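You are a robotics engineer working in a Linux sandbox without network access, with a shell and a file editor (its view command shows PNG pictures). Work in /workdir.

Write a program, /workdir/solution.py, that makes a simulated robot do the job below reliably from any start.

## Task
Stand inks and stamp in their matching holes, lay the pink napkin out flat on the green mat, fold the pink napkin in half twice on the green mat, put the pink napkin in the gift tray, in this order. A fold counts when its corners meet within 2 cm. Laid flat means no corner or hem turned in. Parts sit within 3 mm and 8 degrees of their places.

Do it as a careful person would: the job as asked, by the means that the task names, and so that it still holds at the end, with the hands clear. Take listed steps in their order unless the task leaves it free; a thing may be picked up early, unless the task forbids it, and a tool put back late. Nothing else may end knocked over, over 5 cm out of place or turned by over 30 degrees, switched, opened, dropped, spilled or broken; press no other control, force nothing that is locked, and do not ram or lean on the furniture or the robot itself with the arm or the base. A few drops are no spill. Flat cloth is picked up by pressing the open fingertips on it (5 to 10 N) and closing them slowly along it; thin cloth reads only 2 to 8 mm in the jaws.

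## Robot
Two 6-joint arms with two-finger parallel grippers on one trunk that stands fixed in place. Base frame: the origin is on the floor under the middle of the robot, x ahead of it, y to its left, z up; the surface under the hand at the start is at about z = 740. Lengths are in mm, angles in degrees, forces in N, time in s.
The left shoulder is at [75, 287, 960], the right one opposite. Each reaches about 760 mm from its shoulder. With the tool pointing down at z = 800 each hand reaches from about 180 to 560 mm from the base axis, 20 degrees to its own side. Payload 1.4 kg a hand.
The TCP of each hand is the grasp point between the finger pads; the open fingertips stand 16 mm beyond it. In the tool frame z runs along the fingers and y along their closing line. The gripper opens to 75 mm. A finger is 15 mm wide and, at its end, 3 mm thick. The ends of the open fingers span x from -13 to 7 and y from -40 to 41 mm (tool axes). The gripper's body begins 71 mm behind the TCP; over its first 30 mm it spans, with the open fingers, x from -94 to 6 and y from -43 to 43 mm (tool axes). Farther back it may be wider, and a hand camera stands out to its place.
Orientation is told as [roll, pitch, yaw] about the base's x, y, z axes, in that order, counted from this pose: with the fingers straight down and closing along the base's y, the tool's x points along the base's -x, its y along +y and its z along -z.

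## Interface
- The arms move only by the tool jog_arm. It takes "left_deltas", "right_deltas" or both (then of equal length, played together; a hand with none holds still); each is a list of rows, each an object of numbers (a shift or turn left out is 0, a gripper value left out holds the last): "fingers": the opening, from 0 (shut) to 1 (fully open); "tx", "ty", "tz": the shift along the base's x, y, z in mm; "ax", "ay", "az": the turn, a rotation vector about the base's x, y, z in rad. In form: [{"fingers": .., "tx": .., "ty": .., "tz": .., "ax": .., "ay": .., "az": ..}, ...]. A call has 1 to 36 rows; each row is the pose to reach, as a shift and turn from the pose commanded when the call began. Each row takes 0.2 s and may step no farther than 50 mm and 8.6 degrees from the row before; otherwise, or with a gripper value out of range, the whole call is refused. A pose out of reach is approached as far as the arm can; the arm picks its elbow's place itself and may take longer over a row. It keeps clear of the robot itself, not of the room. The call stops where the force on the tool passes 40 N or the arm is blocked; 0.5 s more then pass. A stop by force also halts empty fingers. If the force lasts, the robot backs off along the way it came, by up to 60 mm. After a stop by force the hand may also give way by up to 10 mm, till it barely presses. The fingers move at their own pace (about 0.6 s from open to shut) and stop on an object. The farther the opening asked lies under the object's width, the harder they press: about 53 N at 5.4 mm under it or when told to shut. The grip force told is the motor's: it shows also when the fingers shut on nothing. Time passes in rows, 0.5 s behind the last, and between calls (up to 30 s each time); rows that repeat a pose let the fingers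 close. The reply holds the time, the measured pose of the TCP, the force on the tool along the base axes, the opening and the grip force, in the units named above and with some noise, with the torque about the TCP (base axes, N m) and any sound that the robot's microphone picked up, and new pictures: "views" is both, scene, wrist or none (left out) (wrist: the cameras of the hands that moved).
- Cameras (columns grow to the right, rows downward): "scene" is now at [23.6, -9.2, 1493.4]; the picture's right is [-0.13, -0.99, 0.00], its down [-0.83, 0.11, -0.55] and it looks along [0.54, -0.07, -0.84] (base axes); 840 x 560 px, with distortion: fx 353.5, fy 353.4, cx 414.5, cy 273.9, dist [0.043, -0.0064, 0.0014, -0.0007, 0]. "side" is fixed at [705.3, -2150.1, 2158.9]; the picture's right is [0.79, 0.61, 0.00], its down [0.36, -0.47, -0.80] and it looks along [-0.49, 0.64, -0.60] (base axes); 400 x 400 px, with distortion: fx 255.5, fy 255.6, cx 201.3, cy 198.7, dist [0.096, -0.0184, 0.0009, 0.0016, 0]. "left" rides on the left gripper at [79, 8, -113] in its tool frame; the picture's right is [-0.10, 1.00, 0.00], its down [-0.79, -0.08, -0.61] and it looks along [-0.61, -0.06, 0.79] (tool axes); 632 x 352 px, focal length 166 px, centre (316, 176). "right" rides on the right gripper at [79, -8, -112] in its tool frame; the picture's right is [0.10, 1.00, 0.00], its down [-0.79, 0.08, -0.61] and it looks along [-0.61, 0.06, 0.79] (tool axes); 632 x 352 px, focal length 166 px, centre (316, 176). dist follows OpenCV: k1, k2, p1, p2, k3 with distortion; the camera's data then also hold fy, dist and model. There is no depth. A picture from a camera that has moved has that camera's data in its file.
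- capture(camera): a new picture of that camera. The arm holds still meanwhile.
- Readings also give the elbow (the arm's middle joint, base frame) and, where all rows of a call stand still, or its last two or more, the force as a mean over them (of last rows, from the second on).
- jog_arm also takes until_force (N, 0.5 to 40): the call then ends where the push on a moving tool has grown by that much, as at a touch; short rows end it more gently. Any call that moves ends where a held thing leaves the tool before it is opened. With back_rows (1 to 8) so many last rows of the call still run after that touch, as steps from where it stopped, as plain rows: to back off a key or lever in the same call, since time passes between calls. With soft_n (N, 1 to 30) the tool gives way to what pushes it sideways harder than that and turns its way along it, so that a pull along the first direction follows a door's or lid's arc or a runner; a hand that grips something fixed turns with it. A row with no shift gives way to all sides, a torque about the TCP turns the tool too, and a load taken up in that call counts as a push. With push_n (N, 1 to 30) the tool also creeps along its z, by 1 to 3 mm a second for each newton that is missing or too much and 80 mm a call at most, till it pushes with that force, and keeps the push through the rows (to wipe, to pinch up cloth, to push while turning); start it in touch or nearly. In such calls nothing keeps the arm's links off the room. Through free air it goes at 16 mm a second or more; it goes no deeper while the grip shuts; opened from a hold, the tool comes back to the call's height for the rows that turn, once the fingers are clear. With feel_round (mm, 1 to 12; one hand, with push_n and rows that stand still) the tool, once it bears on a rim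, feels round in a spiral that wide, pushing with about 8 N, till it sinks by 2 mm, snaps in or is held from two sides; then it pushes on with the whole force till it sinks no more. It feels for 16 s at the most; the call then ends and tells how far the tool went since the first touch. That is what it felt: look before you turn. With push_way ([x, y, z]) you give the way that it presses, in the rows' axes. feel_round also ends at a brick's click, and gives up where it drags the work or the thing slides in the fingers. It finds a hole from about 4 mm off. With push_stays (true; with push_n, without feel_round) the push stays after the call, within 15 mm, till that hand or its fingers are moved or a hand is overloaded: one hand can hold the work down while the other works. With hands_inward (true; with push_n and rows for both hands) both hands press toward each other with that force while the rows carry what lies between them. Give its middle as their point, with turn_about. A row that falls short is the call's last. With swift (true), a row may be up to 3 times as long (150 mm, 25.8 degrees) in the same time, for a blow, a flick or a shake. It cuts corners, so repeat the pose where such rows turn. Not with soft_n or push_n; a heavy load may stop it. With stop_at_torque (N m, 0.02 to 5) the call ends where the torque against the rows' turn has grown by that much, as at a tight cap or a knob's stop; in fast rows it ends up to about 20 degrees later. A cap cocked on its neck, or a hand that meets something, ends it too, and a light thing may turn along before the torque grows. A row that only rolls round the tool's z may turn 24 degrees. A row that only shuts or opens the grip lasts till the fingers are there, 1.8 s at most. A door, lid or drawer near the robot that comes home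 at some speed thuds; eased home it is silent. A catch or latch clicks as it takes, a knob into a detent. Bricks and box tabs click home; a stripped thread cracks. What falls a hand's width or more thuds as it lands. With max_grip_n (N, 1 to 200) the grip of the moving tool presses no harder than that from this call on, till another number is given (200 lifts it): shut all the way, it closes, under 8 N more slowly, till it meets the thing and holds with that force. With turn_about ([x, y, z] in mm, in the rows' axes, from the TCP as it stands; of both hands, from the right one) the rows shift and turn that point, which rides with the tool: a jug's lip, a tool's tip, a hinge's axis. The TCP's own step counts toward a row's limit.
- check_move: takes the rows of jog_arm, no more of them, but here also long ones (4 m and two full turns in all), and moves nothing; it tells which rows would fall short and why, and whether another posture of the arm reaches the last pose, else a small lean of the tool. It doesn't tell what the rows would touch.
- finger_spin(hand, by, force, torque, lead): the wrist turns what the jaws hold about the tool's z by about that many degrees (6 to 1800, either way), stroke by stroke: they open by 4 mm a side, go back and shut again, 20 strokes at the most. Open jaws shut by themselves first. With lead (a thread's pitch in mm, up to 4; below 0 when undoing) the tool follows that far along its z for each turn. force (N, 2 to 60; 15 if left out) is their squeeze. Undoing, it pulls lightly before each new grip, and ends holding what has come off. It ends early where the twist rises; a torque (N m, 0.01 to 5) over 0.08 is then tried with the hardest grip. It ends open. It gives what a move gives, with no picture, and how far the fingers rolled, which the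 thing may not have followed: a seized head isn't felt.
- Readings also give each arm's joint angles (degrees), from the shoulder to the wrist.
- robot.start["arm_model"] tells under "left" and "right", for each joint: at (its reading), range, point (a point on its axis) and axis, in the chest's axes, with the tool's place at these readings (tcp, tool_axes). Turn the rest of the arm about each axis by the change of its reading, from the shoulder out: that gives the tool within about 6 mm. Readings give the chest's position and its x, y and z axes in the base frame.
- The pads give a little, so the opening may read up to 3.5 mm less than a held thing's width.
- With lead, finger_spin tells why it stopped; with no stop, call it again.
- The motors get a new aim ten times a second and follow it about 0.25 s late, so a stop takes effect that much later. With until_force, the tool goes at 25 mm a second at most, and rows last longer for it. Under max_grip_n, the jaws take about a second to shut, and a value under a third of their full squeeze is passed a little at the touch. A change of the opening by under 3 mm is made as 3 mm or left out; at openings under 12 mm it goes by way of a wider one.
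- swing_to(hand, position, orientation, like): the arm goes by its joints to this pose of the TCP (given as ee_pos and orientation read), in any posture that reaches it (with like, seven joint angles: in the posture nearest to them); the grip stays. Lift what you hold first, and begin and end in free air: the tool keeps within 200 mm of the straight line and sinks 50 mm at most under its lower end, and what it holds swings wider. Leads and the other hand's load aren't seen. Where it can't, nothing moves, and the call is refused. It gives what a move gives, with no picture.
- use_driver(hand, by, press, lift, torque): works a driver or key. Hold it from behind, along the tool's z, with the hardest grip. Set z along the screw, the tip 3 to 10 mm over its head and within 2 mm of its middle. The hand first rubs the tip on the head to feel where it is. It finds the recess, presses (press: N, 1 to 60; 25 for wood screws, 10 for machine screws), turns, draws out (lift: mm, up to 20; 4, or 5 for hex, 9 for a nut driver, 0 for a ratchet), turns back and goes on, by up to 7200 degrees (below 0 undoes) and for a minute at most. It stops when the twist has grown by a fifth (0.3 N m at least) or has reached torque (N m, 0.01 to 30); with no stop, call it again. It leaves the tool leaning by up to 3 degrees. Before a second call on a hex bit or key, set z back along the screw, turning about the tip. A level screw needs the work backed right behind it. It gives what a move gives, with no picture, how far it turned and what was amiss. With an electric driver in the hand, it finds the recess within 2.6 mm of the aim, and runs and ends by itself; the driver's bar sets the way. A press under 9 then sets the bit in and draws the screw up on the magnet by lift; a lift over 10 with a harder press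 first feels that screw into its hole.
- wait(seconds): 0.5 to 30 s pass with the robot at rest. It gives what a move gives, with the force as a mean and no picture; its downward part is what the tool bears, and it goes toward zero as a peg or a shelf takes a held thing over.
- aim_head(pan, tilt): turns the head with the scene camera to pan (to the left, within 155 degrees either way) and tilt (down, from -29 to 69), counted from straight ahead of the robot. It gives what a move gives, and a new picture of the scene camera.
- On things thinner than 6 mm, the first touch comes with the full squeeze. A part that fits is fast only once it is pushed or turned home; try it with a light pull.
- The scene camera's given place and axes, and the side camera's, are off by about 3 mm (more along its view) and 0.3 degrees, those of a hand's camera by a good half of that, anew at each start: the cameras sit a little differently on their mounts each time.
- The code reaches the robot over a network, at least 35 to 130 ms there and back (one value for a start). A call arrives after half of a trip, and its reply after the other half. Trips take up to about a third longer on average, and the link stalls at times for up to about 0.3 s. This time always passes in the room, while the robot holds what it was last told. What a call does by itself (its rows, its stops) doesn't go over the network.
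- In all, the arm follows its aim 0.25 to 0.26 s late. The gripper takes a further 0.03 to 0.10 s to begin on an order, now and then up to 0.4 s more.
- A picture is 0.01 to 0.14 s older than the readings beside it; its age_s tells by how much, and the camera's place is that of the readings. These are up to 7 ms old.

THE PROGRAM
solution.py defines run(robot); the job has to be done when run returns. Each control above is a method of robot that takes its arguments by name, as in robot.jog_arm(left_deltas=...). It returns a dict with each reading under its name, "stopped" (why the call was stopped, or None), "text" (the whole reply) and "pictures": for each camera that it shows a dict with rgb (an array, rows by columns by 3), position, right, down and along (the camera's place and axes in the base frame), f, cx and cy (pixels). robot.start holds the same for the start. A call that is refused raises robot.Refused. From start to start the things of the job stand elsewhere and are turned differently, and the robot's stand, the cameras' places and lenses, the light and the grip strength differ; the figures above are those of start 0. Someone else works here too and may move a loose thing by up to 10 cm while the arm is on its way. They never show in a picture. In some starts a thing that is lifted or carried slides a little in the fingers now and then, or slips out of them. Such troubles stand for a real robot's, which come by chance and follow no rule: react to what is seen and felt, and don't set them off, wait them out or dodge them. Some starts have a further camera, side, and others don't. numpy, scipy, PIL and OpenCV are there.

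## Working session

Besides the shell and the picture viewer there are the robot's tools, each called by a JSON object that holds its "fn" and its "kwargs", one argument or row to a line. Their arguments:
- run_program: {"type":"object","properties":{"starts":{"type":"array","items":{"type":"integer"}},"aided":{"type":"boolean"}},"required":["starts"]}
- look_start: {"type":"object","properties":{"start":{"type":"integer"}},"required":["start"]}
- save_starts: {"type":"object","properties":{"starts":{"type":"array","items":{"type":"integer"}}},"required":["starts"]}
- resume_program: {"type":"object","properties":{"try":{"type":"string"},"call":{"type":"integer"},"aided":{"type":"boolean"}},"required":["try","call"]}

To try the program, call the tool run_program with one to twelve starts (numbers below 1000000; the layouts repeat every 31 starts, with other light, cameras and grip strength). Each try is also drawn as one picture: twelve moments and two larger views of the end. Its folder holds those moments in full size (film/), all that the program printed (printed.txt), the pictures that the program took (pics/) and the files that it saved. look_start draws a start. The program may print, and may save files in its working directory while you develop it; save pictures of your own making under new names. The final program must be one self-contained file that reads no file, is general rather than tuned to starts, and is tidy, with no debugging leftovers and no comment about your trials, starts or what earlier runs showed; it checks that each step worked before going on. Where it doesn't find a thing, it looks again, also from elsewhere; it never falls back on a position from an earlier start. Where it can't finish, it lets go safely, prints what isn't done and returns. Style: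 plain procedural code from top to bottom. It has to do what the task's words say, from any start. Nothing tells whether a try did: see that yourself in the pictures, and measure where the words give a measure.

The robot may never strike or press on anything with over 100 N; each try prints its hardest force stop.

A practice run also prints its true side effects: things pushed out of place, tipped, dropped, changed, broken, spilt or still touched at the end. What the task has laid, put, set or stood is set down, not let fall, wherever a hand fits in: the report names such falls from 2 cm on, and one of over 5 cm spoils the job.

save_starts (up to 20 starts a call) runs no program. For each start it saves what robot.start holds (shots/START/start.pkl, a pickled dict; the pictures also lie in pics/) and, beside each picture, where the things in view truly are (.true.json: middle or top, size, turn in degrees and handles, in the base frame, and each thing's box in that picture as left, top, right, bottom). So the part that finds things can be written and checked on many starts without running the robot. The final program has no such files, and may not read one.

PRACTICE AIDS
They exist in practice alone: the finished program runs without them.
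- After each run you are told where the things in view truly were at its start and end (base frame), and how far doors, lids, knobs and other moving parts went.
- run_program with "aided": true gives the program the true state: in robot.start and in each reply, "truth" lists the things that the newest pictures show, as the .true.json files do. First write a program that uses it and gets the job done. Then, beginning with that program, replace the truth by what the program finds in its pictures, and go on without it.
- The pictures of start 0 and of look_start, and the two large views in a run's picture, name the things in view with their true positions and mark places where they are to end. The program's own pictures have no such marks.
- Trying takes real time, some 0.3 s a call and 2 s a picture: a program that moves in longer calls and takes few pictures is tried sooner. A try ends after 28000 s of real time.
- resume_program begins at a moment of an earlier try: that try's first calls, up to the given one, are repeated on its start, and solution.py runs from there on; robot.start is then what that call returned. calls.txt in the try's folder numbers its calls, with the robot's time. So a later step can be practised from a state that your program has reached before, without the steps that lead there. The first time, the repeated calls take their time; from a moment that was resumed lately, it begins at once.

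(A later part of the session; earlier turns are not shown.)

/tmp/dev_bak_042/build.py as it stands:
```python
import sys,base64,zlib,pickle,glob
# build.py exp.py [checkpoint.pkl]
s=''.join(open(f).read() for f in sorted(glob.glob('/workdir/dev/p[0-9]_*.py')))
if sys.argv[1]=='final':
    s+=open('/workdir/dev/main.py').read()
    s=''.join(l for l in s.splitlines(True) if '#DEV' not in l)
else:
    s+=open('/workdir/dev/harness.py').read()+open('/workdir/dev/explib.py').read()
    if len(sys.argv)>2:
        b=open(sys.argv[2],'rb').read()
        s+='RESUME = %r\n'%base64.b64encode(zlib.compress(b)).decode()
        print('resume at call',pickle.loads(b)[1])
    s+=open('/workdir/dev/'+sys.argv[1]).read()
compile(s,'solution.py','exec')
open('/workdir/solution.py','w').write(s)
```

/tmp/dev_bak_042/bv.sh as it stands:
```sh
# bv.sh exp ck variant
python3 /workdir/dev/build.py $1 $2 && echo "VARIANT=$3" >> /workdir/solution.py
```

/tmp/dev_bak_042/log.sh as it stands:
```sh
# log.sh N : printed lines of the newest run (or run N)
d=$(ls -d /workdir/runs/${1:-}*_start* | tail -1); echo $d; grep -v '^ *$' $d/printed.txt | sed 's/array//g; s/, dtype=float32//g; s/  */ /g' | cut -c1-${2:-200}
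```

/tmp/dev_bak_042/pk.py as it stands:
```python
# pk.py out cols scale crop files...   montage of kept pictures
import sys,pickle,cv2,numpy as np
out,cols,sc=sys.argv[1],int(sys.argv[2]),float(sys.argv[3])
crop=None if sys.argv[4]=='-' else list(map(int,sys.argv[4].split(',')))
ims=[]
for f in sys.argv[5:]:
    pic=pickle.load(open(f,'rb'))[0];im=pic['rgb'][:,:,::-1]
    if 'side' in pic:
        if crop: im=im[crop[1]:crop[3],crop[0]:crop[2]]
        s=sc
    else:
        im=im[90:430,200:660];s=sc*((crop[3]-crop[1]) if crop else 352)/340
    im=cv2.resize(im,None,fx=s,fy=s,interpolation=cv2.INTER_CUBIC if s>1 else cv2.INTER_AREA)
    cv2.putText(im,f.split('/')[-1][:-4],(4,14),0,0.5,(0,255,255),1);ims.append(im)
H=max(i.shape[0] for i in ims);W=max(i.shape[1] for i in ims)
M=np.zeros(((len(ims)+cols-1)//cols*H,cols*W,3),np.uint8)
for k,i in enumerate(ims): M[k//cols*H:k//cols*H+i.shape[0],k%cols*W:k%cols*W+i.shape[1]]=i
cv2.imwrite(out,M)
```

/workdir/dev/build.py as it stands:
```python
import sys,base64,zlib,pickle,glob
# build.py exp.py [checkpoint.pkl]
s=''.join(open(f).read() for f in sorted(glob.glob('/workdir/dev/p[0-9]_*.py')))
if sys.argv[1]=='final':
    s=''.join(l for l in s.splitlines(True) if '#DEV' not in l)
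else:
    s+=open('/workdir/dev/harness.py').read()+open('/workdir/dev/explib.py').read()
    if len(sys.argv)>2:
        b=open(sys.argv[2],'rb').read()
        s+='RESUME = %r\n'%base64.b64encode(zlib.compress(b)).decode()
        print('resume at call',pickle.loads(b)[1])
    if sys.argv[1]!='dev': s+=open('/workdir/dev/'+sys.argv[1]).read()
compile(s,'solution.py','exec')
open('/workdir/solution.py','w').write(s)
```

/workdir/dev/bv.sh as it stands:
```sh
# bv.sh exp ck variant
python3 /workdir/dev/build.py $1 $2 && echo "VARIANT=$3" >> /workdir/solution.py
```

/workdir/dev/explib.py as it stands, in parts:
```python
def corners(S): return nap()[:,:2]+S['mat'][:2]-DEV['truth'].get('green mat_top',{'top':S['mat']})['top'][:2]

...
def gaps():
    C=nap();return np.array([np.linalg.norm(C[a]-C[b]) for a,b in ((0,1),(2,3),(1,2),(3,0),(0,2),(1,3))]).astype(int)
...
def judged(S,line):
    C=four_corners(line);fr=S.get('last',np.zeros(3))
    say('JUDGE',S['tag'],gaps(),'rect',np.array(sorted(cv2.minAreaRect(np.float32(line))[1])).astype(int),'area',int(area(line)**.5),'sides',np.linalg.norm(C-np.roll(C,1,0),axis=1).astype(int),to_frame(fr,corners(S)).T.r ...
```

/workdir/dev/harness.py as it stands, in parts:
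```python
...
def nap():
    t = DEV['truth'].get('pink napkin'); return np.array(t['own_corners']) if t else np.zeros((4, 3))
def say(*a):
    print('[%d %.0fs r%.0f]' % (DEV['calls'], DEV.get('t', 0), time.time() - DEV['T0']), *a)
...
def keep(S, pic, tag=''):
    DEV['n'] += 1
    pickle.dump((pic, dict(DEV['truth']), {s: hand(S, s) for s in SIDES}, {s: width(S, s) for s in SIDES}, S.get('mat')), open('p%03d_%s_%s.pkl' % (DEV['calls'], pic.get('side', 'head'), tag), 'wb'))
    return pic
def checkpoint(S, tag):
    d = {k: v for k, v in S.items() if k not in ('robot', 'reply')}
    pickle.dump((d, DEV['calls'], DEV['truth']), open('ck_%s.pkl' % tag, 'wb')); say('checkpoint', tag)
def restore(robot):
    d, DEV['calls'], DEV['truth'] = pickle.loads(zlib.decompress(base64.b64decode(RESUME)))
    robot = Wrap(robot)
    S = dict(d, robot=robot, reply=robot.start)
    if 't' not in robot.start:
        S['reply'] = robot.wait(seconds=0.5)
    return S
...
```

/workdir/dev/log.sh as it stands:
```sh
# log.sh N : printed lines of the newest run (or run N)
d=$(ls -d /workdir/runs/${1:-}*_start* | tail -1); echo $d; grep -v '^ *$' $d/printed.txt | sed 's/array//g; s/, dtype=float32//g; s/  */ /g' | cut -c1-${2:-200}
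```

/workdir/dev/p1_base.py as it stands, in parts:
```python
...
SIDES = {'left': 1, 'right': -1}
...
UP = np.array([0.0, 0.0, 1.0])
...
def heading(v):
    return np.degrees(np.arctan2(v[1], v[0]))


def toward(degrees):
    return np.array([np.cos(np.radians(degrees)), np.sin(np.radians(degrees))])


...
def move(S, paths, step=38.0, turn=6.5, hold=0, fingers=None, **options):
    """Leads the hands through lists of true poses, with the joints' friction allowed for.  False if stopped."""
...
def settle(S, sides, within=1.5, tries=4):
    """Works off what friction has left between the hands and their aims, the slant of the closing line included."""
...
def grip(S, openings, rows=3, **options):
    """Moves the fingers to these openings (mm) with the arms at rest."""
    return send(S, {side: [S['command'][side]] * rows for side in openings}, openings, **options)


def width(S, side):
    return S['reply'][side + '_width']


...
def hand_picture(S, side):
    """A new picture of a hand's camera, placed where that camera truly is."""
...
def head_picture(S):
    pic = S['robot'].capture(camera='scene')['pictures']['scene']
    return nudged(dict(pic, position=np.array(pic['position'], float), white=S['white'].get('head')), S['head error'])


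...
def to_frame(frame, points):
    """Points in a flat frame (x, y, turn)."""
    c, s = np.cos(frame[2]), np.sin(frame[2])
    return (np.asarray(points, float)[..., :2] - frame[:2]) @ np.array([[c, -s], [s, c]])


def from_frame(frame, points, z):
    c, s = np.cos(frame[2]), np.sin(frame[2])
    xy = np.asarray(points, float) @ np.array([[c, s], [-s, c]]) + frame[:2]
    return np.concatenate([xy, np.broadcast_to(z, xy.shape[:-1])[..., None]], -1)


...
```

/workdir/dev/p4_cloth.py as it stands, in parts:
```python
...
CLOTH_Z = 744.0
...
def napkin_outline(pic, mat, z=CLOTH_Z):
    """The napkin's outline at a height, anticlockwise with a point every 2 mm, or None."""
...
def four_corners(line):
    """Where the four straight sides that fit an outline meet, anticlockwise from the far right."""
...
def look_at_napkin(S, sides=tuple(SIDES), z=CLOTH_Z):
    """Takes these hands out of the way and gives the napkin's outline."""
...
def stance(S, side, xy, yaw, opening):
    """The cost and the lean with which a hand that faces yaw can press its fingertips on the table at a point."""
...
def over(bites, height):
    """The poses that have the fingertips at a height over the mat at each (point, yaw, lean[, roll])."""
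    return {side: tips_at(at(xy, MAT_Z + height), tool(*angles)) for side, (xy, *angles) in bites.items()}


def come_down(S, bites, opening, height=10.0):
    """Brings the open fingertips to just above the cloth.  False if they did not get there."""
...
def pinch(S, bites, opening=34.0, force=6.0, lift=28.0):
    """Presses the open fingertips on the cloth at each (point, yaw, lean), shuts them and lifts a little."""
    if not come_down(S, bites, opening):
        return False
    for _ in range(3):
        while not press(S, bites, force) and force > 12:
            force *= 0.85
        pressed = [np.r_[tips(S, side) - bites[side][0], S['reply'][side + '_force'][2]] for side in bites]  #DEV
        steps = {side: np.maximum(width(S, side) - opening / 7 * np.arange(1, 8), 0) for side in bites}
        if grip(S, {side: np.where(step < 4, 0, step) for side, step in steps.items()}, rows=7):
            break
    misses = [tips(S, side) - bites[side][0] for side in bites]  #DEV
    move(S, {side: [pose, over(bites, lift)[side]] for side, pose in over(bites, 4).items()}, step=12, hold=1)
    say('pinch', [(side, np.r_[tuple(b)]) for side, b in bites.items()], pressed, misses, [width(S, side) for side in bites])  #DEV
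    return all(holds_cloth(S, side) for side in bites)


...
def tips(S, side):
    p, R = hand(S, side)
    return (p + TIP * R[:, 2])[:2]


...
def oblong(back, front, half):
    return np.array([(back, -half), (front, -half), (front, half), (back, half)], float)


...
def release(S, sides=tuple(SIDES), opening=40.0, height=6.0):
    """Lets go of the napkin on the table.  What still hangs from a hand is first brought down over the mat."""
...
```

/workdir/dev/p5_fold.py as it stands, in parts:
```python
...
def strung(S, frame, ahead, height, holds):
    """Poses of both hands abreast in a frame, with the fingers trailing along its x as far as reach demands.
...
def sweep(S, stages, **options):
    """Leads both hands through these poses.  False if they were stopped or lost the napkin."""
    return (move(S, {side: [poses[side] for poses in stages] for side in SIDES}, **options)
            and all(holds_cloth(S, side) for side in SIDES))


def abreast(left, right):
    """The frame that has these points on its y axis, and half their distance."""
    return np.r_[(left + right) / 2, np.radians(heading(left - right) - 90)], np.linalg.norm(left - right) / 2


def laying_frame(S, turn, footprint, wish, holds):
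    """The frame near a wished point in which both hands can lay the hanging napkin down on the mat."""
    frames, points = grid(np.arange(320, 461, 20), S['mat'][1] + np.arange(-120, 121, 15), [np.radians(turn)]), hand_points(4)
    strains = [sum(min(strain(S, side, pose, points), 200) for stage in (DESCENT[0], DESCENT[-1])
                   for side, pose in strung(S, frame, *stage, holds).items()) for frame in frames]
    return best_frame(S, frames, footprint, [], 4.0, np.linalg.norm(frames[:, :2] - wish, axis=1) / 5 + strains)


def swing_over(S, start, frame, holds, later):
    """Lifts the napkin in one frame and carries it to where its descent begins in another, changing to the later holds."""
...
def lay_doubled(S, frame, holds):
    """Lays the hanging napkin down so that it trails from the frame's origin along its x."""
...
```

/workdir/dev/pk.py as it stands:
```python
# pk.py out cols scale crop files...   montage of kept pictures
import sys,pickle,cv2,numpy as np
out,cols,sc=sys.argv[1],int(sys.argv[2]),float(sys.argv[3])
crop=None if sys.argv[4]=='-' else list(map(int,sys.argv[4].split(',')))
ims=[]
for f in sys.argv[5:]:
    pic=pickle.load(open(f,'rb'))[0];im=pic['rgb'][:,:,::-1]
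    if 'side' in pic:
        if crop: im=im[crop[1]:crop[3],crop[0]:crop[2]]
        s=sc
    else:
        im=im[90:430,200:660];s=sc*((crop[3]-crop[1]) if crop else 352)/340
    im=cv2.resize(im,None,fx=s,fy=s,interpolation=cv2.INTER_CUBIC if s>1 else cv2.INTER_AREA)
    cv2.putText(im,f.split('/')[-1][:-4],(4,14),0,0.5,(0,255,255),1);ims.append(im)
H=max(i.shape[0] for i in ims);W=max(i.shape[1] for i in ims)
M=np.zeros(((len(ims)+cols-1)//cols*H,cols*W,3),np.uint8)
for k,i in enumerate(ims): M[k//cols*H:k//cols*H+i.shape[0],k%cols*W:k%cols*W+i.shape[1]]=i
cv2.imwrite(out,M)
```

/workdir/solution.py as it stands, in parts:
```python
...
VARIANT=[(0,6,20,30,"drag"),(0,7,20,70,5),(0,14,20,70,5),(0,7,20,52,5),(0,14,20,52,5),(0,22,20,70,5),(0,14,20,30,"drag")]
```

```bash
cd /workdir; python3 - <<'E'
s=open('dev/p4_cloth.py').read()
old=s[s.index("        steps = {side: np.maximum(width(S, side) - opening / 7"):s.index("    misses = [")]
new='''        steps = {side: np.maximum(width(S, side) - 5 * np.arange(1, round(opening / 5) + 1), 0) for side in bites}
        if grip(S, {side: np.where(step < 4, 0, step) for side, step in steps.items()}, rows=round(opening / 5)):
            break
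'''
s=s.replace(old,new)
open('dev/p4_cloth.py','w').write(s)
E
cat > dev/exp39.py <<'E'
def fold_again(S, line):
    V=VARIANT
    corners_ = four_corners(line)
    far, near = (corners_[0] + corners_[1]) / 2, (corners_[2] + corners_[3]) / 2
    yaw = heading(far - near)
    sh=V.get('shift',3)
    spots = {'right': far - V['ir'] * toward(yaw) + sh * toward(yaw + 90), 'left': near + V['il'] * toward(yaw) + sh * toward(yaw + 90)}
    start, half = abreast(spots['left'], spots['right'])
    start[2] = np.radians(yaw + 90)
    holds, later = {}, {'left': (half + 3, -90, 24, 44), 'right': (-half - 3, -55, -10, 44)}
    frame = laying_frame(S, -20, oblong(-20, 135, 75), (390, -40), later)
    say('fold again', frame, half)
    for side, force, opening, roll in (('right', V['fr'], V['or'], 52), ('left', V['fl'], V['ol'], 0)):
        lean = stance(S, side, spots[side], yaw, opening)[1]
        a = nap()
        if lean is None or not pinch(S, {side: (spots[side], yaw, lean)}, opening, force, 16):
            return False
        holds[side] = SIDES[side] * half, -90, lean, roll
        move(S, strung(S, start, 0, 16, {side: holds[side]}), hold=1)
        settle(S, [side], 2, 2)
        keep(S,hand_picture(S,side),'g')
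        say('shift', side, (to_frame(start, nap()) - to_frame(start, a)).T.round().tolist())
    holds['left'] = half, -90, max(holds['left'][2], 24), 0
    ok=swing_over(S, start, frame, holds, later)
    keep(S,head_picture(S),'hang')
    ok=ok and lay_doubled(S, frame, later)
    keep(S,head_picture(S),'laid');say('laid',ok,gaps(),[width(S,s) for s in SIDES])
def run(robot):
    S=restore(robot)
    try:
        line=look_at_napkin(S,z=CLOTH_Z+2)
        fold_again(S,line)
        release(S, opening=26, height=14)
        S['tag']='fold2';line=look_at_napkin(S,z=CLOTH_Z+2);judged(S,line);checkpoint(S,'twice')
    except Exception: print(traceback.format_exc())
    print(' \n'*1100)
E
sh dev/bv.sh exp39.py runs/055_start2/ck_once.pkl "dict(ir=20,il=18,fr=9,fl=8,ol=66,**{'or':66})"
```

```text
resume at call 419
```

{"fn": "resume_program", "kwargs": {
  "try": "055_start2",
  "call": 419,
  "aided": true
}}

```text
start 2: the program ran to its end; ended at 743 s after 34 calls; force stops 0; side effects: none; picture: runs/058_start2/film.png
truly, at the start (base frame, mm): gift tray middle [388.0, 220.0, 754.0], turned -149.0 degrees; blue ink bottle middle [219.0, -226.0, 769.0], turned 35.0 degrees; red ink bottle middle [311.0, -356.0, 769.0], turned 108.0 degrees; yellow ink bottle middle [404.0, -383.0, 769.0], turned -34.0 degrees; green ink bottle middle [259.0, -396.0, 769.0], turned 0.0 degrees; snowflake stamp middle [424.0, -454.0, 767.0], turned 18.0 degrees; pink napkin middle [561.0, -326.0, 756.0], its own corners [[530.0, -233.0, 744.0], [513.0, -313.0, 741.0], [552.0, -492.0, 741.0], [644.0, -270.0, 741.0]], 32% lying open; green mat top [425.0, -100.0, 742.0], turned -90.0 degrees; gift tray top [405.0, 194.0, 746.0], turned -149.0 degrees
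truly, at the end (base frame, mm): gift tray middle [374.0, 270.0, 753.0], turned 176.0 degrees; blue ink bottle middle [462.0, 370.0, 773.0], turned 147.0 degrees; red ink bottle middle [423.0, 372.0, 773.0], turned -148.0 degrees; yellow ink bottle middle [384.0, 375.0, 773.0], turned 74.0 degrees; green ink bottle middle [345.0, 378.0, 773.0], turned 114.0 degrees; snowflake stamp middle [305.0, 381.0, 771.0], turned 142.0 degrees; pink napkin middle [412.0, -55.0, 745.0], its own corners [[458.0, -153.0, 743.0], [500.0, -129.0, 743.0], [456.0, -147.0, 743.0], [453.0, -146.0, 743.0]], 28% lying open; green mat top [425.0, -100.0, 742.0], turned -90.0 degrees; gift tray top [372.0, 239.0, 744.0], turned 176.0 degrees; green album page middle [347.0, -615.0, 755.0], turned -87.0 degrees
453 743s r203] fold2 open 0.28 top 763.0 [[458, -153, 743], [500, -129, 743], [456, -147, 743], [453, -146, 743]] 
[453 743s r203] JUDGE fold2 [48  3 47  8  6 49] rect [163 180] area 162 sides [185 166 158 151] [[112, 143, 108, 105], [-80, -43, -75, -75]] [1 1 1 1]
[453 743s r203] checkpoint twice
```

```bash
cd /workdir; sh dev/log.sh "" 260
```

```text
/workdir/runs/058_start2
[420 673s r2] after open 0.5 top 751.0 [[497, 80, 743], [496, 81, 743], [492, -228, 744], [489, -228, 750]] 
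[420 673s r2] fold again [380. -39.5 -0.3] 58.454254
[429 694s r50] pinch [('right', ([475. , -70.2, -0.9, 3. ]))] [([-4. , -1.1, 14.7])] [([-4.1, -7.6])] [2.6]
[433 700s r65] shift right [[-36.0, -12.0, 47.0, 48.0], [-26.0, -9.0, -20.0, -21.0]]
[440 715s r113] pinch [('left', ([358.2, -68.4, -0.9, 3. ]))] [([ 0.3, 1. , 13. ])] [([0.9, 0. ])] [2.4]
[442 717s r120] shift left [[8.0, 5.0, -2.0, -2.0], [26.0, 30.0, 17.0, 17.0]]
[446 727s r159] hanging [[261.0, 255.0, 248.0, 235.0], [-83.0, -49.0, -76.0, -76.0]] [50. 12. 41. 41.] [2.4, 2.6]
[448 732s r177] laid True [47 3 47 8 5 49] [2.4, 2.6]
[453 743s r203] fold2 open 0.28 top 763.0 [[458, -153, 743], [500, -129, 743], [456, -147, 743], [453, -146, 743]] 
[453 743s r203] JUDGE fold2 [48 3 47 8 6 49] rect [163 180] area 162 sides [185 166 158 151] [[112, 143, 108, 105], [-80, -43, -75, -75]] [1 1 1 1]
[453 743s r203] checkpoint twice
```

```bash
cd /workdir; python3 dev/pk.py /tmp/a.png 2 1.3 - runs/058_start2/p*.pkl
```

```text
(no output)
```

View /tmp/a.png

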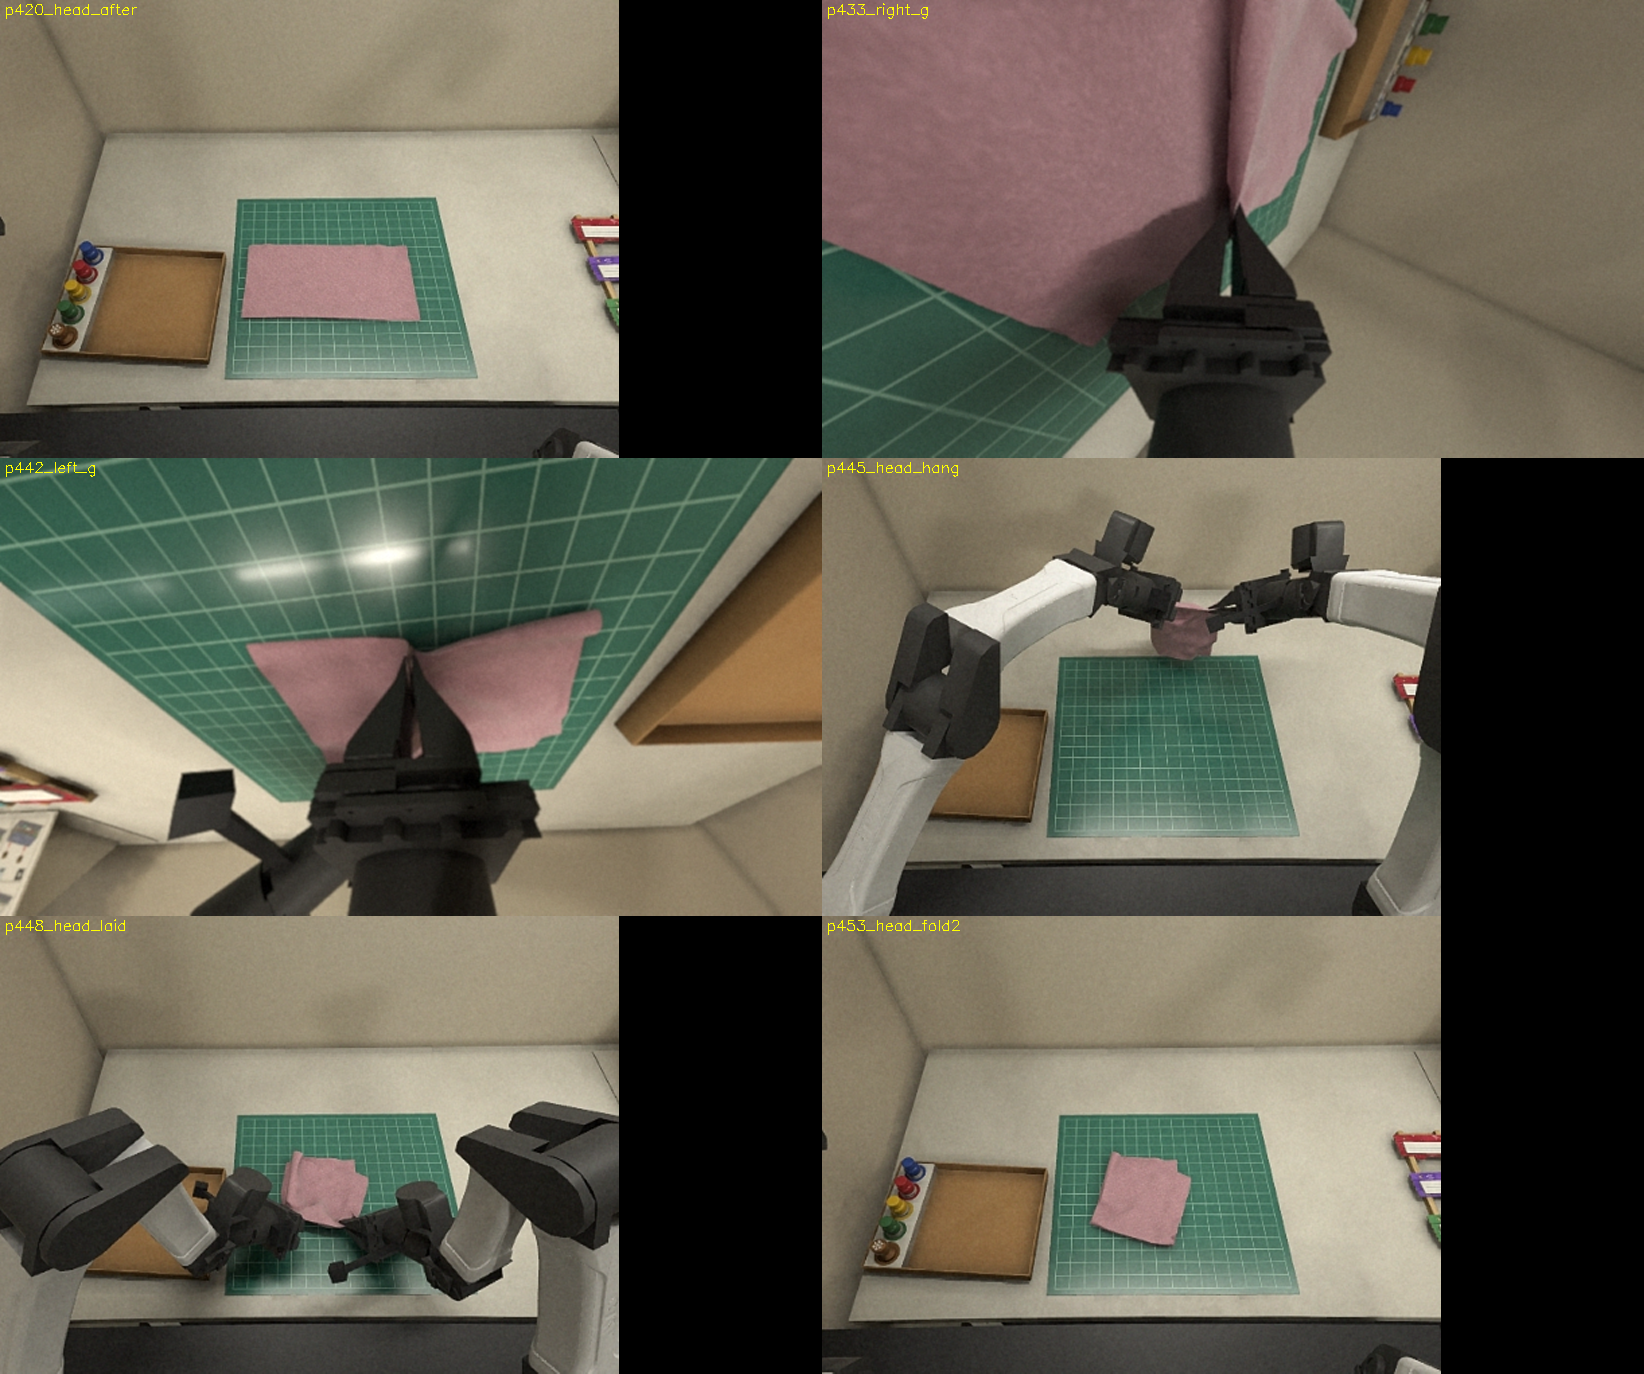

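```bash
cd /workdir; cat > dev/exp40.py <<'E'
def fold_again(S, line):
    V=VARIANT
    r=lambda a:np.round(a).astype(int).tolist()
    corners_ = four_corners(line)
    far, near = (corners_[0] + corners_[1]) / 2, (corners_[2] + corners_[3]) / 2
    yaw = heading(far - near)
    sh=V.get('shift',0)
    spots = {'right': far - V['ir'] * toward(yaw) + sh * toward(yaw + 90), 'left': near + V['il'] * toward(yaw) + sh * toward(yaw + 90)}
    start, half = abreast(spots['left'], spots['right'])
    start[2] = np.radians(yaw + 90)
    holds, later = {}, {'left': (half + 3, -90, 24, 44), 'right': (-half - 3, -55, -10, 44)}
    frame = laying_frame(S, -20, oblong(-20, 135, 75), (390, -40), later)
    say('fold again', frame, half)
    a=nap()
    def log(t): say(t, r((to_frame(start, nap()) - to_frame(start, a)).T), r(nap()[:,2]-742), [width(S,s) for s in SIDES])
    ll = stance(S, 'left', spots['left'], yaw, V['ol'])[1]
    pinch(S, {'left': (spots['left'], yaw, ll)}, V['ol'], V['fl'], 16);log('left pinched')
    for h in V['lifts']:
        move(S, over({'left':(spots['left'],yaw,ll)},h),step=14,hold=1);log('lift %d'%h)
    keep(S,hand_picture(S,'left'),'lift')
    move(S, over({'left':(spots['left'],yaw,ll,-52)},V['stay']),hold=1);settle(S,['left'],2,2);log('rolled')
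    keep(S,head_picture(S),'rolled')
    lr = stance(S, 'right', spots['right'], yaw, V['or'])[1]
    come_down(S,{'right':(spots['right'],yaw,lr)},V['or'],30);keep(S,hand_picture(S,'right'),'above')
    pinch(S, {'right': (spots['right'], yaw, lr)}, V['or'], V['fr'], 16);log('right pinched')
    keep(S,hand_picture(S,'right'),'g')
    holds={'left':(half,-90,max(ll,24),0),'right':(-half,-90,lr,52)}
    move(S, strung(S, start, 0, V['stay']+10, {'right': holds['right']}), hold=1);log('right rolled')
    ok=swing_over(S, start, frame, holds, later)
    keep(S,head_picture(S),'hang')
    ok=ok and lay_doubled(S, frame, later)
    say('laid',ok,gaps(),[width(S,s) for s in SIDES])
def run(robot):
    S=restore(robot)
    try:
        line=napkin_outline(head_picture(S),S['mat'],CLOTH_Z+2)
        fold_again(S,line)
        release(S, opening=26, height=14)
        S['tag']='fold2';line=look_at_napkin(S,z=CLOTH_Z+2);judged(S,line);checkpoint(S,'twice')
    except Exception: print(traceback.format_exc())
    print(' \n'*1100)
E
sh dev/bv.sh exp40.py runs/055_start2/ck_once.pkl "dict(ir=26,il=16,fr=7,fl=7,ol=66,lifts=[35],stay=30,**{'or':66})"
```

```text
resume at call 419
```

{"fn": "resume_program", "kwargs": {
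  "try": "055_start2",
  "call": 419,
  "aided": true
}}

```text
start 2: the program ran to its end; ended at 743 s after 42 calls; force stops 0; side effects: none; picture: runs/059_start2/film.png
truly, at the start (base frame, mm): gift tray middle [388.0, 220.0, 754.0], turned -149.0 degrees; blue ink bottle middle [219.0, -226.0, 769.0], turned 35.0 degrees; red ink bottle middle [311.0, -356.0, 769.0], turned 108.0 degrees; yellow ink bottle middle [404.0, -383.0, 769.0], turned -34.0 degrees; green ink bottle middle [259.0, -396.0, 769.0], turned 0.0 degrees; snowflake stamp middle [424.0, -454.0, 767.0], turned 18.0 degrees; pink napkin middle [561.0, -326.0, 756.0], its own corners [[530.0, -233.0, 744.0], [513.0, -313.0, 741.0], [552.0, -492.0, 741.0], [644.0, -270.0, 741.0]], 32% lying open; green mat top [425.0, -100.0, 742.0], turned -90.0 degrees; gift tray top [405.0, 194.0, 746.0], turned -149.0 degrees
truly, at the end (base frame, mm): gift tray middle [374.0, 270.0, 753.0], turned 176.0 degrees; blue ink bottle middle [462.0, 370.0, 773.0], turned 147.0 degrees; red ink bottle middle [423.0, 372.0, 773.0], turned -148.0 degrees; yellow ink bottle middle [384.0, 375.0, 773.0], turned 74.0 degrees; green ink bottle middle [345.0, 378.0, 773.0], turned 114.0 degrees; snowflake stamp middle [305.0, 381.0, 771.0], turned 142.0 degrees; pink napkin middle [396.0, -68.0, 749.0], its own corners [[437.0, -169.0, 743.0], [428.0, -166.0, 743.0], [419.0, -166.0, 743.0], [404.0, -117.0, 743.0]], 24% lying open; green mat top [425.0, -100.0, 742.0], turned -90.0 degrees; gift tray top [372.0, 239.0, 744.0], turned 176.0 degrees; green album page middle [347.0, -615.0, 755.0], turned -87.0 degrees
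[461 743s r248] fold2 open 0.24 top 777.0 [[437, -169, 743], [428, -166, 743], [419, -166, 743], [404, -117, 743]] 
[461 743s r248] JUDGE fold2 [ 9 51  9 61 18 54] rect [158 163] area 152 sides [159 155 145 154] [[98, 88, 80, 49], [-102, -102, -105, -64]] [1 1 1 1]
[461 743s r248] checkpoint twice
```

```bash
cd /workdir; sh dev/log.sh "" 260; python3 dev/pk.py /tmp/a.png 2 1.3 - $(ls -d runs/*_start* | tail -1)/p*.pkl
```

```text
/workdir/runs/059_start2
[420 673s r2] fold again [380. -39.5 -0.3] 56.454247
[428 688s r39] pinch [('left', ([356.1, -71.4, -0.9, 3. ]))] [([-1.1, 3. , 12.9])] [([-1.1, 0.6])] [2.4]
[428 688s r39] left pinched [[-5, -4, 7, 8], [28, 28, 27, 29]] [1, 1, 2, 9] [2.4, 25.7]
[429 690s r43] lift 35 [[-9, -8, 11, 12], [30, 30, 32, 34]] [1, 1, 2, 9] [2.4, 25.7]
[433 695s r66] rolled [[-18, -17, 14, 15], [37, 37, 35, 37]] [1, 1, 2, 9] [2.4, 25.7]
[449 716s r155] pinch [('right', ([469. , -73.1, -0.9, 3. ]))] [([-2.3, -1.1, 13.2])] [([-2.2, -0.6])] [2.9]
[449 716s r155] right pinched [[-45, -41, 43, 57], [15, 17, 14, 9]] [1, 1, 2, 8] [2.4, 2.9]
[451 720s r168] right rolled [[-48, -47, 63, 77], [10, 10, 0, -3]] [1, 1, 1, 8] [2.4, 2.9]
[455 730s r213] hanging [[282.0, 281.0, 257.0, 212.0], [-62.0, -62.0, -93.0, -86.0]] [71. 64. 69. 84.] [2.4, 2.9]
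[456 735s r232] laid True [ 8 50 7 55 15 51] [2.4, 2.9]
[461 743s r248] fold2 open 0.24 top 777.0 [[437, -169, 743], [428, -166, 743], [419, -166, 743], [404, -117, 743]] 
[461 743s r248] JUDGE fold2 [ 9 51 9 61 18 54] rect [158 163] area 152 sides [159 155 145 154] [[98, 88, 80, 49], [-102, -102, -105, -64]] [1 1 1 1]
[461 743s r248] checkpoint twice
```

View /tmp/a.png

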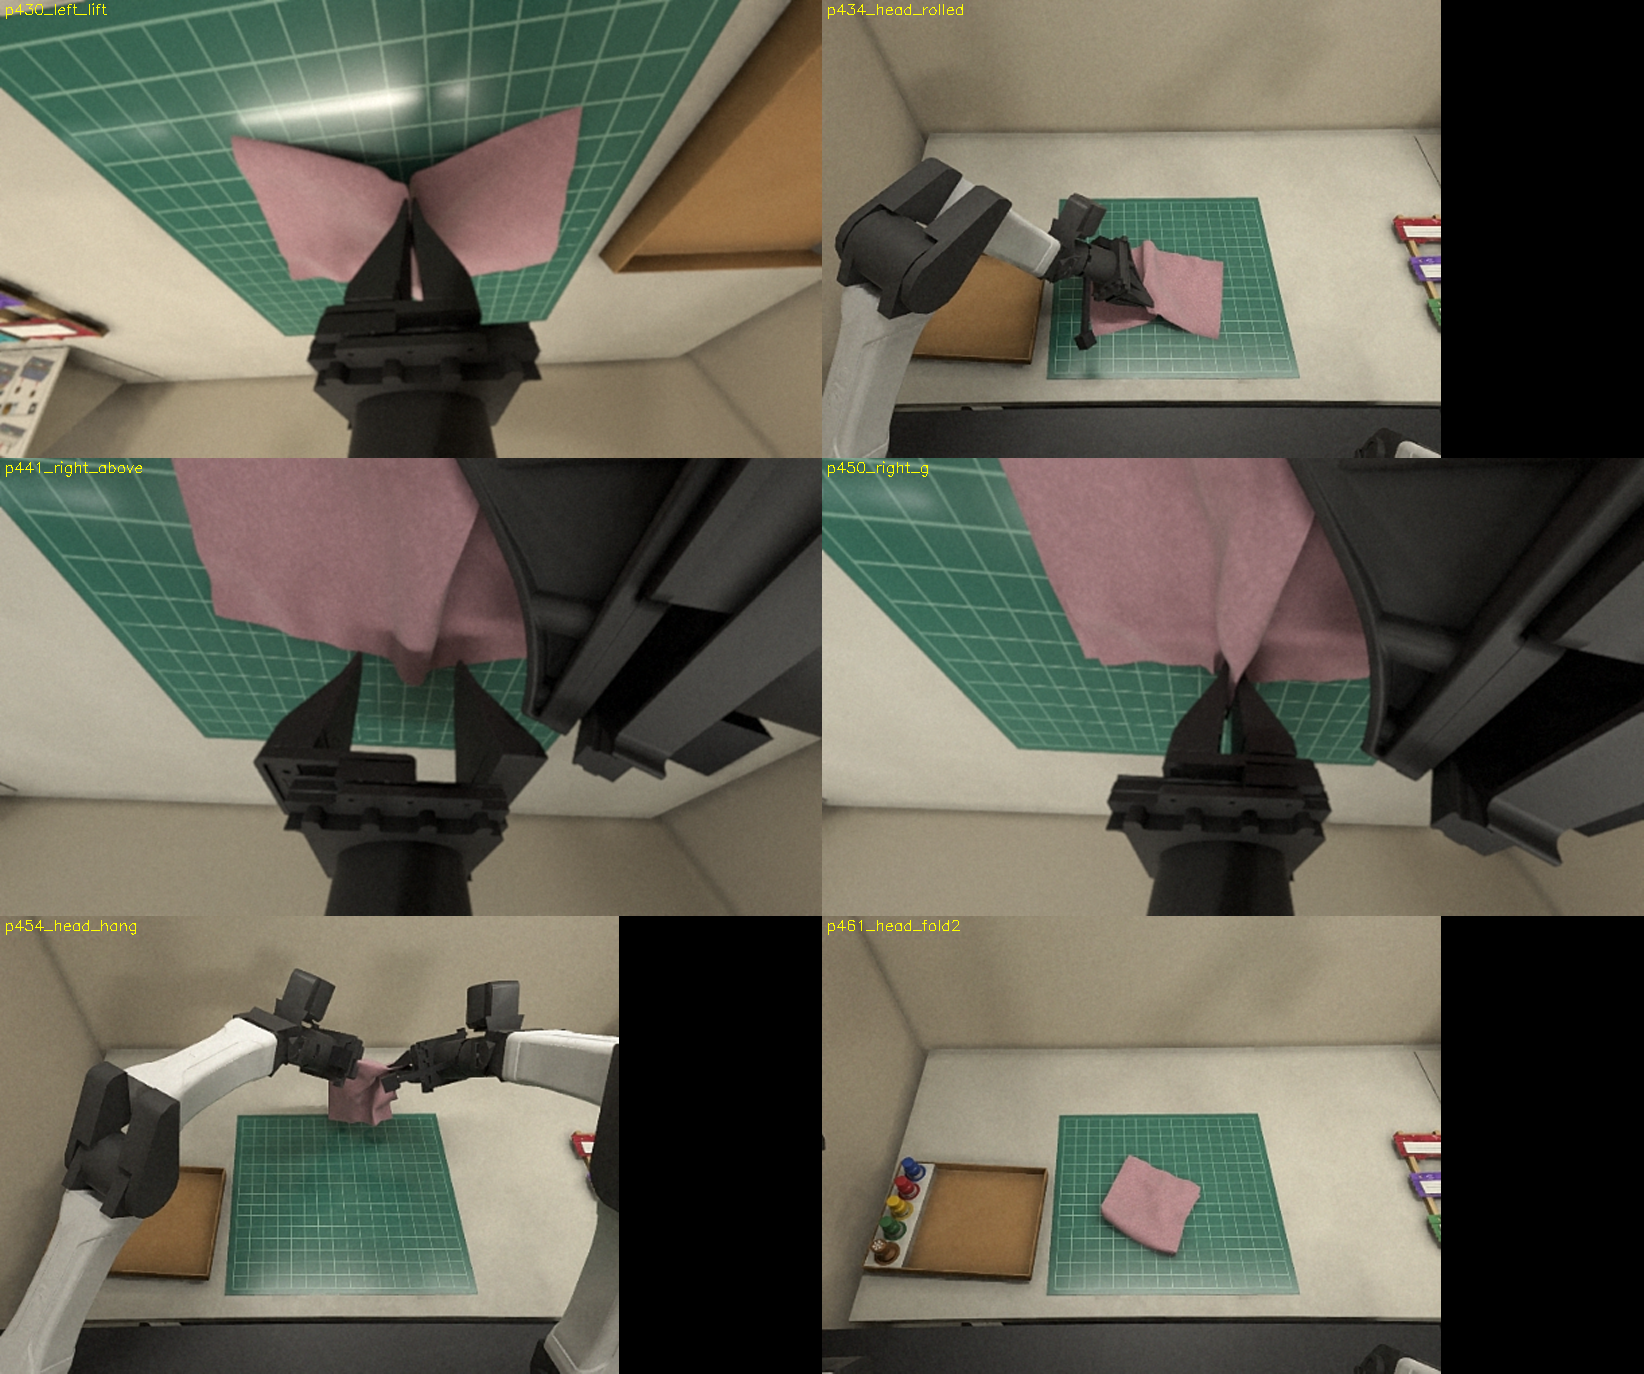

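```bash
cd /workdir; cat > dev/exp41.py <<'E'
def fold_again(S, line):
    V=VARIANT
    r=lambda a:np.round(a).astype(int).tolist()
    corners_ = four_corners(line)
    far, near = (corners_[0] + corners_[1]) / 2, (corners_[2] + corners_[3]) / 2
    yaw = heading(far - near)
    sh=V.get('shift',0)
    spots = {'right': far - V['ir'] * toward(yaw) + sh * toward(yaw - 90), 'left': near + V['il'] * toward(yaw) + sh * toward(yaw - 90)}
    start, half = abreast(spots['right'], spots['left'])
    frame=np.r_[V['end'],np.radians(V['turn'])];S['last']=frame
    say('fold again', start, frame, half)
    a=nap()
    def log(t): say(t, r((to_frame(start, nap()) - to_frame(start, a)).T), r(nap()[:,2]-742), [width(S,s) for s in SIDES])
    def log2(t): say(t, r(to_frame(frame, corners(S)).T), r(nap()[:,2]-742), gaps(), [width(S,s) for s in SIDES], [r(to_frame(frame,tips(S,s))) for s in SIDES])
    ll = stance(S, 'left', spots['left'], yaw, V['ol'])[1]
    lr = stance(S, 'right', spots['right'], yaw, V['or'])[1]
    holds={'left':(-half,90,ll,52),'right':(half,90,lr,0)}
    pinch(S, {'left': (spots['left'], yaw, ll)}, V['ol'], V['fl'], V['stay']);log('left pinched')
    move(S, strung(S,start,0,V['stay'],{'left':holds['left']}),hold=1);settle(S,['left'],2,2);log('rolled')
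    pinch(S, {'right': (spots['right'], yaw, lr)}, V['or'], V['fr'], 16);log('right pinched')
    keep(S,hand_picture(S,'right'),'g')
    D=V['descent']
    goal = np.r_[from_frame(frame, [D[0][0], 0], 0)[:2], frame[2]]
    sweep(S,[strung(S,start,0,150,holds)],step=24);log('up')
    sweep(S,[strung(S,start+(goal-start)*s,0,150+(D[0][1]-150)*s*s,holds) for s in (.33,.67,1)],step=26,hold=3);settle(S,SIDES,4,1);log2('hang')
    keep(S,head_picture(S),'hang');keep(S,hand_picture(S,'left'),'hang')
    for p,q in zip(D,D[1:]):
        sweep(S,[strung(S,frame,*np.add(p,np.subtract(q,p)*s),holds) for s in (.5,1)],step=24,hold=1);log2(str(q))
    keep(S,hand_picture(S,'right'),'laid')
    grip(S,{'right':18,'left':22});log2('open')
    move(S,{'right':[strung(S,frame,x,z,holds)['right'] for x,z in V['wipe']]},step=10);log2('wiped')
    p,R=S['aim']['left'];move(S,{'left':[(p-35*R[:,2],R),(p-35*R[:,2]+UP*50,R)]},step=14)
def run(robot):
    S=restore(robot)
    try:
        line=napkin_outline(head_picture(S),S['mat'],CLOTH_Z+2)
        fold_again(S,line)
        S['tag']='fold2';line=look_at_napkin(S,z=CLOTH_Z+2);judged(S,line);checkpoint(S,'twice')
    except Exception: print(traceback.format_exc())
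    print(' \n'*1100)
E
sh dev/bv.sh exp41.py runs/055_start2/ck_once.pkl "dict(ir=26,il=16,fr=3,fl=7,ol=54,stay=28,end=(420,20),turn=-100,descent=((230,135),(110,98),(35,30),(0,14)),wipe=((-30,18),(-50,35),(-50,80)),**{'or':48})"
```

```text
resume at call 419
```

{"fn": "resume_program", "kwargs": {
  "try": "055_start2",
  "call": 419,
  "aided": true
}}

```text
start 2: the program ran to its end; ended at 732 s after 37 calls; force stops 0; side effects: none; picture: runs/060_start2/film.png
truly, at the start (base frame, mm): gift tray middle [388.0, 220.0, 754.0], turned -149.0 degrees; blue ink bottle middle [219.0, -226.0, 769.0], turned 35.0 degrees; red ink bottle middle [311.0, -356.0, 769.0], turned 108.0 degrees; yellow ink bottle middle [404.0, -383.0, 769.0], turned -34.0 degrees; green ink bottle middle [259.0, -396.0, 769.0], turned 0.0 degrees; snowflake stamp middle [424.0, -454.0, 767.0], turned 18.0 degrees; pink napkin middle [561.0, -326.0, 756.0], its own corners [[530.0, -233.0, 744.0], [513.0, -313.0, 741.0], [552.0, -492.0, 741.0], [644.0, -270.0, 741.0]], 32% lying open; green mat top [425.0, -100.0, 742.0], turned -90.0 degrees; gift tray top [405.0, 194.0, 746.0], turned -149.0 degrees
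truly, at the end (base frame, mm): gift tray middle [374.0, 270.0, 753.0], turned 176.0 degrees; blue ink bottle middle [462.0, 370.0, 773.0], turned 147.0 degrees; red ink bottle middle [423.0, 372.0, 773.0], turned -148.0 degrees; yellow ink bottle middle [384.0, 375.0, 773.0], turned 74.0 degrees; green ink bottle middle [345.0, 378.0, 773.0], turned 114.0 degrees; snowflake stamp middle [305.0, 381.0, 771.0], turned 142.0 degrees; pink napkin middle [414.0, -35.0, 745.0], its own corners [[480.0, -114.0, 744.0], [478.0, -118.0, 745.0], [470.0, -125.0, 744.0], [466.0, -122.0, 751.0]], 26% lying open; green mat top [425.0, -100.0, 742.0], turned -90.0 degrees; gift tray top [372.0, 239.0, 744.0], turned 176.0 degrees; green album page middle [347.0, -615.0, 755.0], turned -87.0 degrees
]]
[456 732s r161] fold2 open 0.26 top 757.0 [[480, -114, 744], [478, -118, 745], [470, -125, 744], [466, -122, 751]] 
[456 732s r161] JUDGE fold2 [ 4  8 10 17 14 14] rect [159 165] area 158 sides [167 156 153 158] [[121, 125, 134, 131], [82, 81, 74, 70]] [2 3 2 9]
[456 732s r161] checkpoint twice
```

```bash
cd /workdir; sh dev/log.sh "" 260; python3 dev/pk.py /tmp/a.png 3 0.9 - $(ls -d runs/*_start* | tail -1)/p*.pkl
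```

```text
/workdir/runs/060_start2
[420 673s r2] fold again [412.6 -72.2 -1.6] [420. 20. -1.7] 56.454247
[429 689s r32] pinch [('left', ([356.1, -71.4, -0.9, 3. ]))] [([-0.7, 0.8, 12.7])] [([-0.5, 1. ])] [2.6]
[429 689s r32] left pinched [[5, 5, -6, -8], [-27, -26, -33, -35]] [2, 1, 2, 9] [2.6, 25.7]
[432 693s r48] rolled [[12, 11, -7, -8], [-41, -40, -33, -35]] [2, 1, 2, 9] [2.6, 25.7]
[441 709s r97] pinch [('right', ([469. , -73.1, -0.9, 3. ]))] [([-7.5, -0.6, 8.7])] [([-7. , -0.7])] [3.1]
[441 709s r97] right pinched [[25, 24, -25, -29], [-27, -26, -18, -18]] [2, 1, 2, 9] [2.6, 3.1]
[443 712s r107] up [[153, 155, -149, -142], [-5, -5, -10, -11]] [19, 16, 17, 21] [2.6, 3.1]
[445 715s r117] hang [[230, 232, 239, 246], [79, 79, 75, 71]] [8, 6, 7, 13] [ 2 9 8 18 10 17] [2.6, 3.1] [[230, -54], [232, 56]]
[448 718s r127] (110, 98) [[169, 177, 185, 183], [78, 76, 72, 69]] [1, 1, 1, 6] [ 8 6 8 17 16 10] [2.6, 3.1] [[109, -57], [113, 54]]
[449 720s r133] (35, 30) [[149, 154, 163, 160], [78, 77, 71, 67]] [2, 3, 2, 9] [ 5 8 9 17 15 13] [2.6, 3.1] [[32, -57], [37, 54]]
[450 721s r138] (0, 14) [[121, 126, 134, 131], [82, 81, 74, 70]] [1, 3, 2, 9] [ 5 8 10 18 14 13] [2.6, 3.1] [[-1, -55], [5, 55]]
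[452 723s r146] open [[121, 126, 134, 131], [82, 81, 74, 70]] [2, 3, 2, 9] [ 5 8 10 17 14 13] [21.6, 18.0] [[-2, -56], [3, 56]]
[453 726s r153] wiped [[121, 126, 134, 131], [82, 81, 74, 70]] [2, 3, 2, 9] [ 5 8 10 17 14 13] [21.6, 18.0] [[-2, -56], [-48, 59]]
[456 732s r161] fold2 open 0.26 top 757.0 [[480, -114, 744], [478, -118, 745], [470, -125, 744], [466, -122, 751]] 
[456 732s r161] JUDGE fold2 [ 4 8 10 17 14 14] rect [159 165] area 158 sides [167 156 153 158] [[121, 125, 134, 131], [82, 81, 74, 70]] [2 3 2 9]
[456 732s r161] checkpoint twice
```

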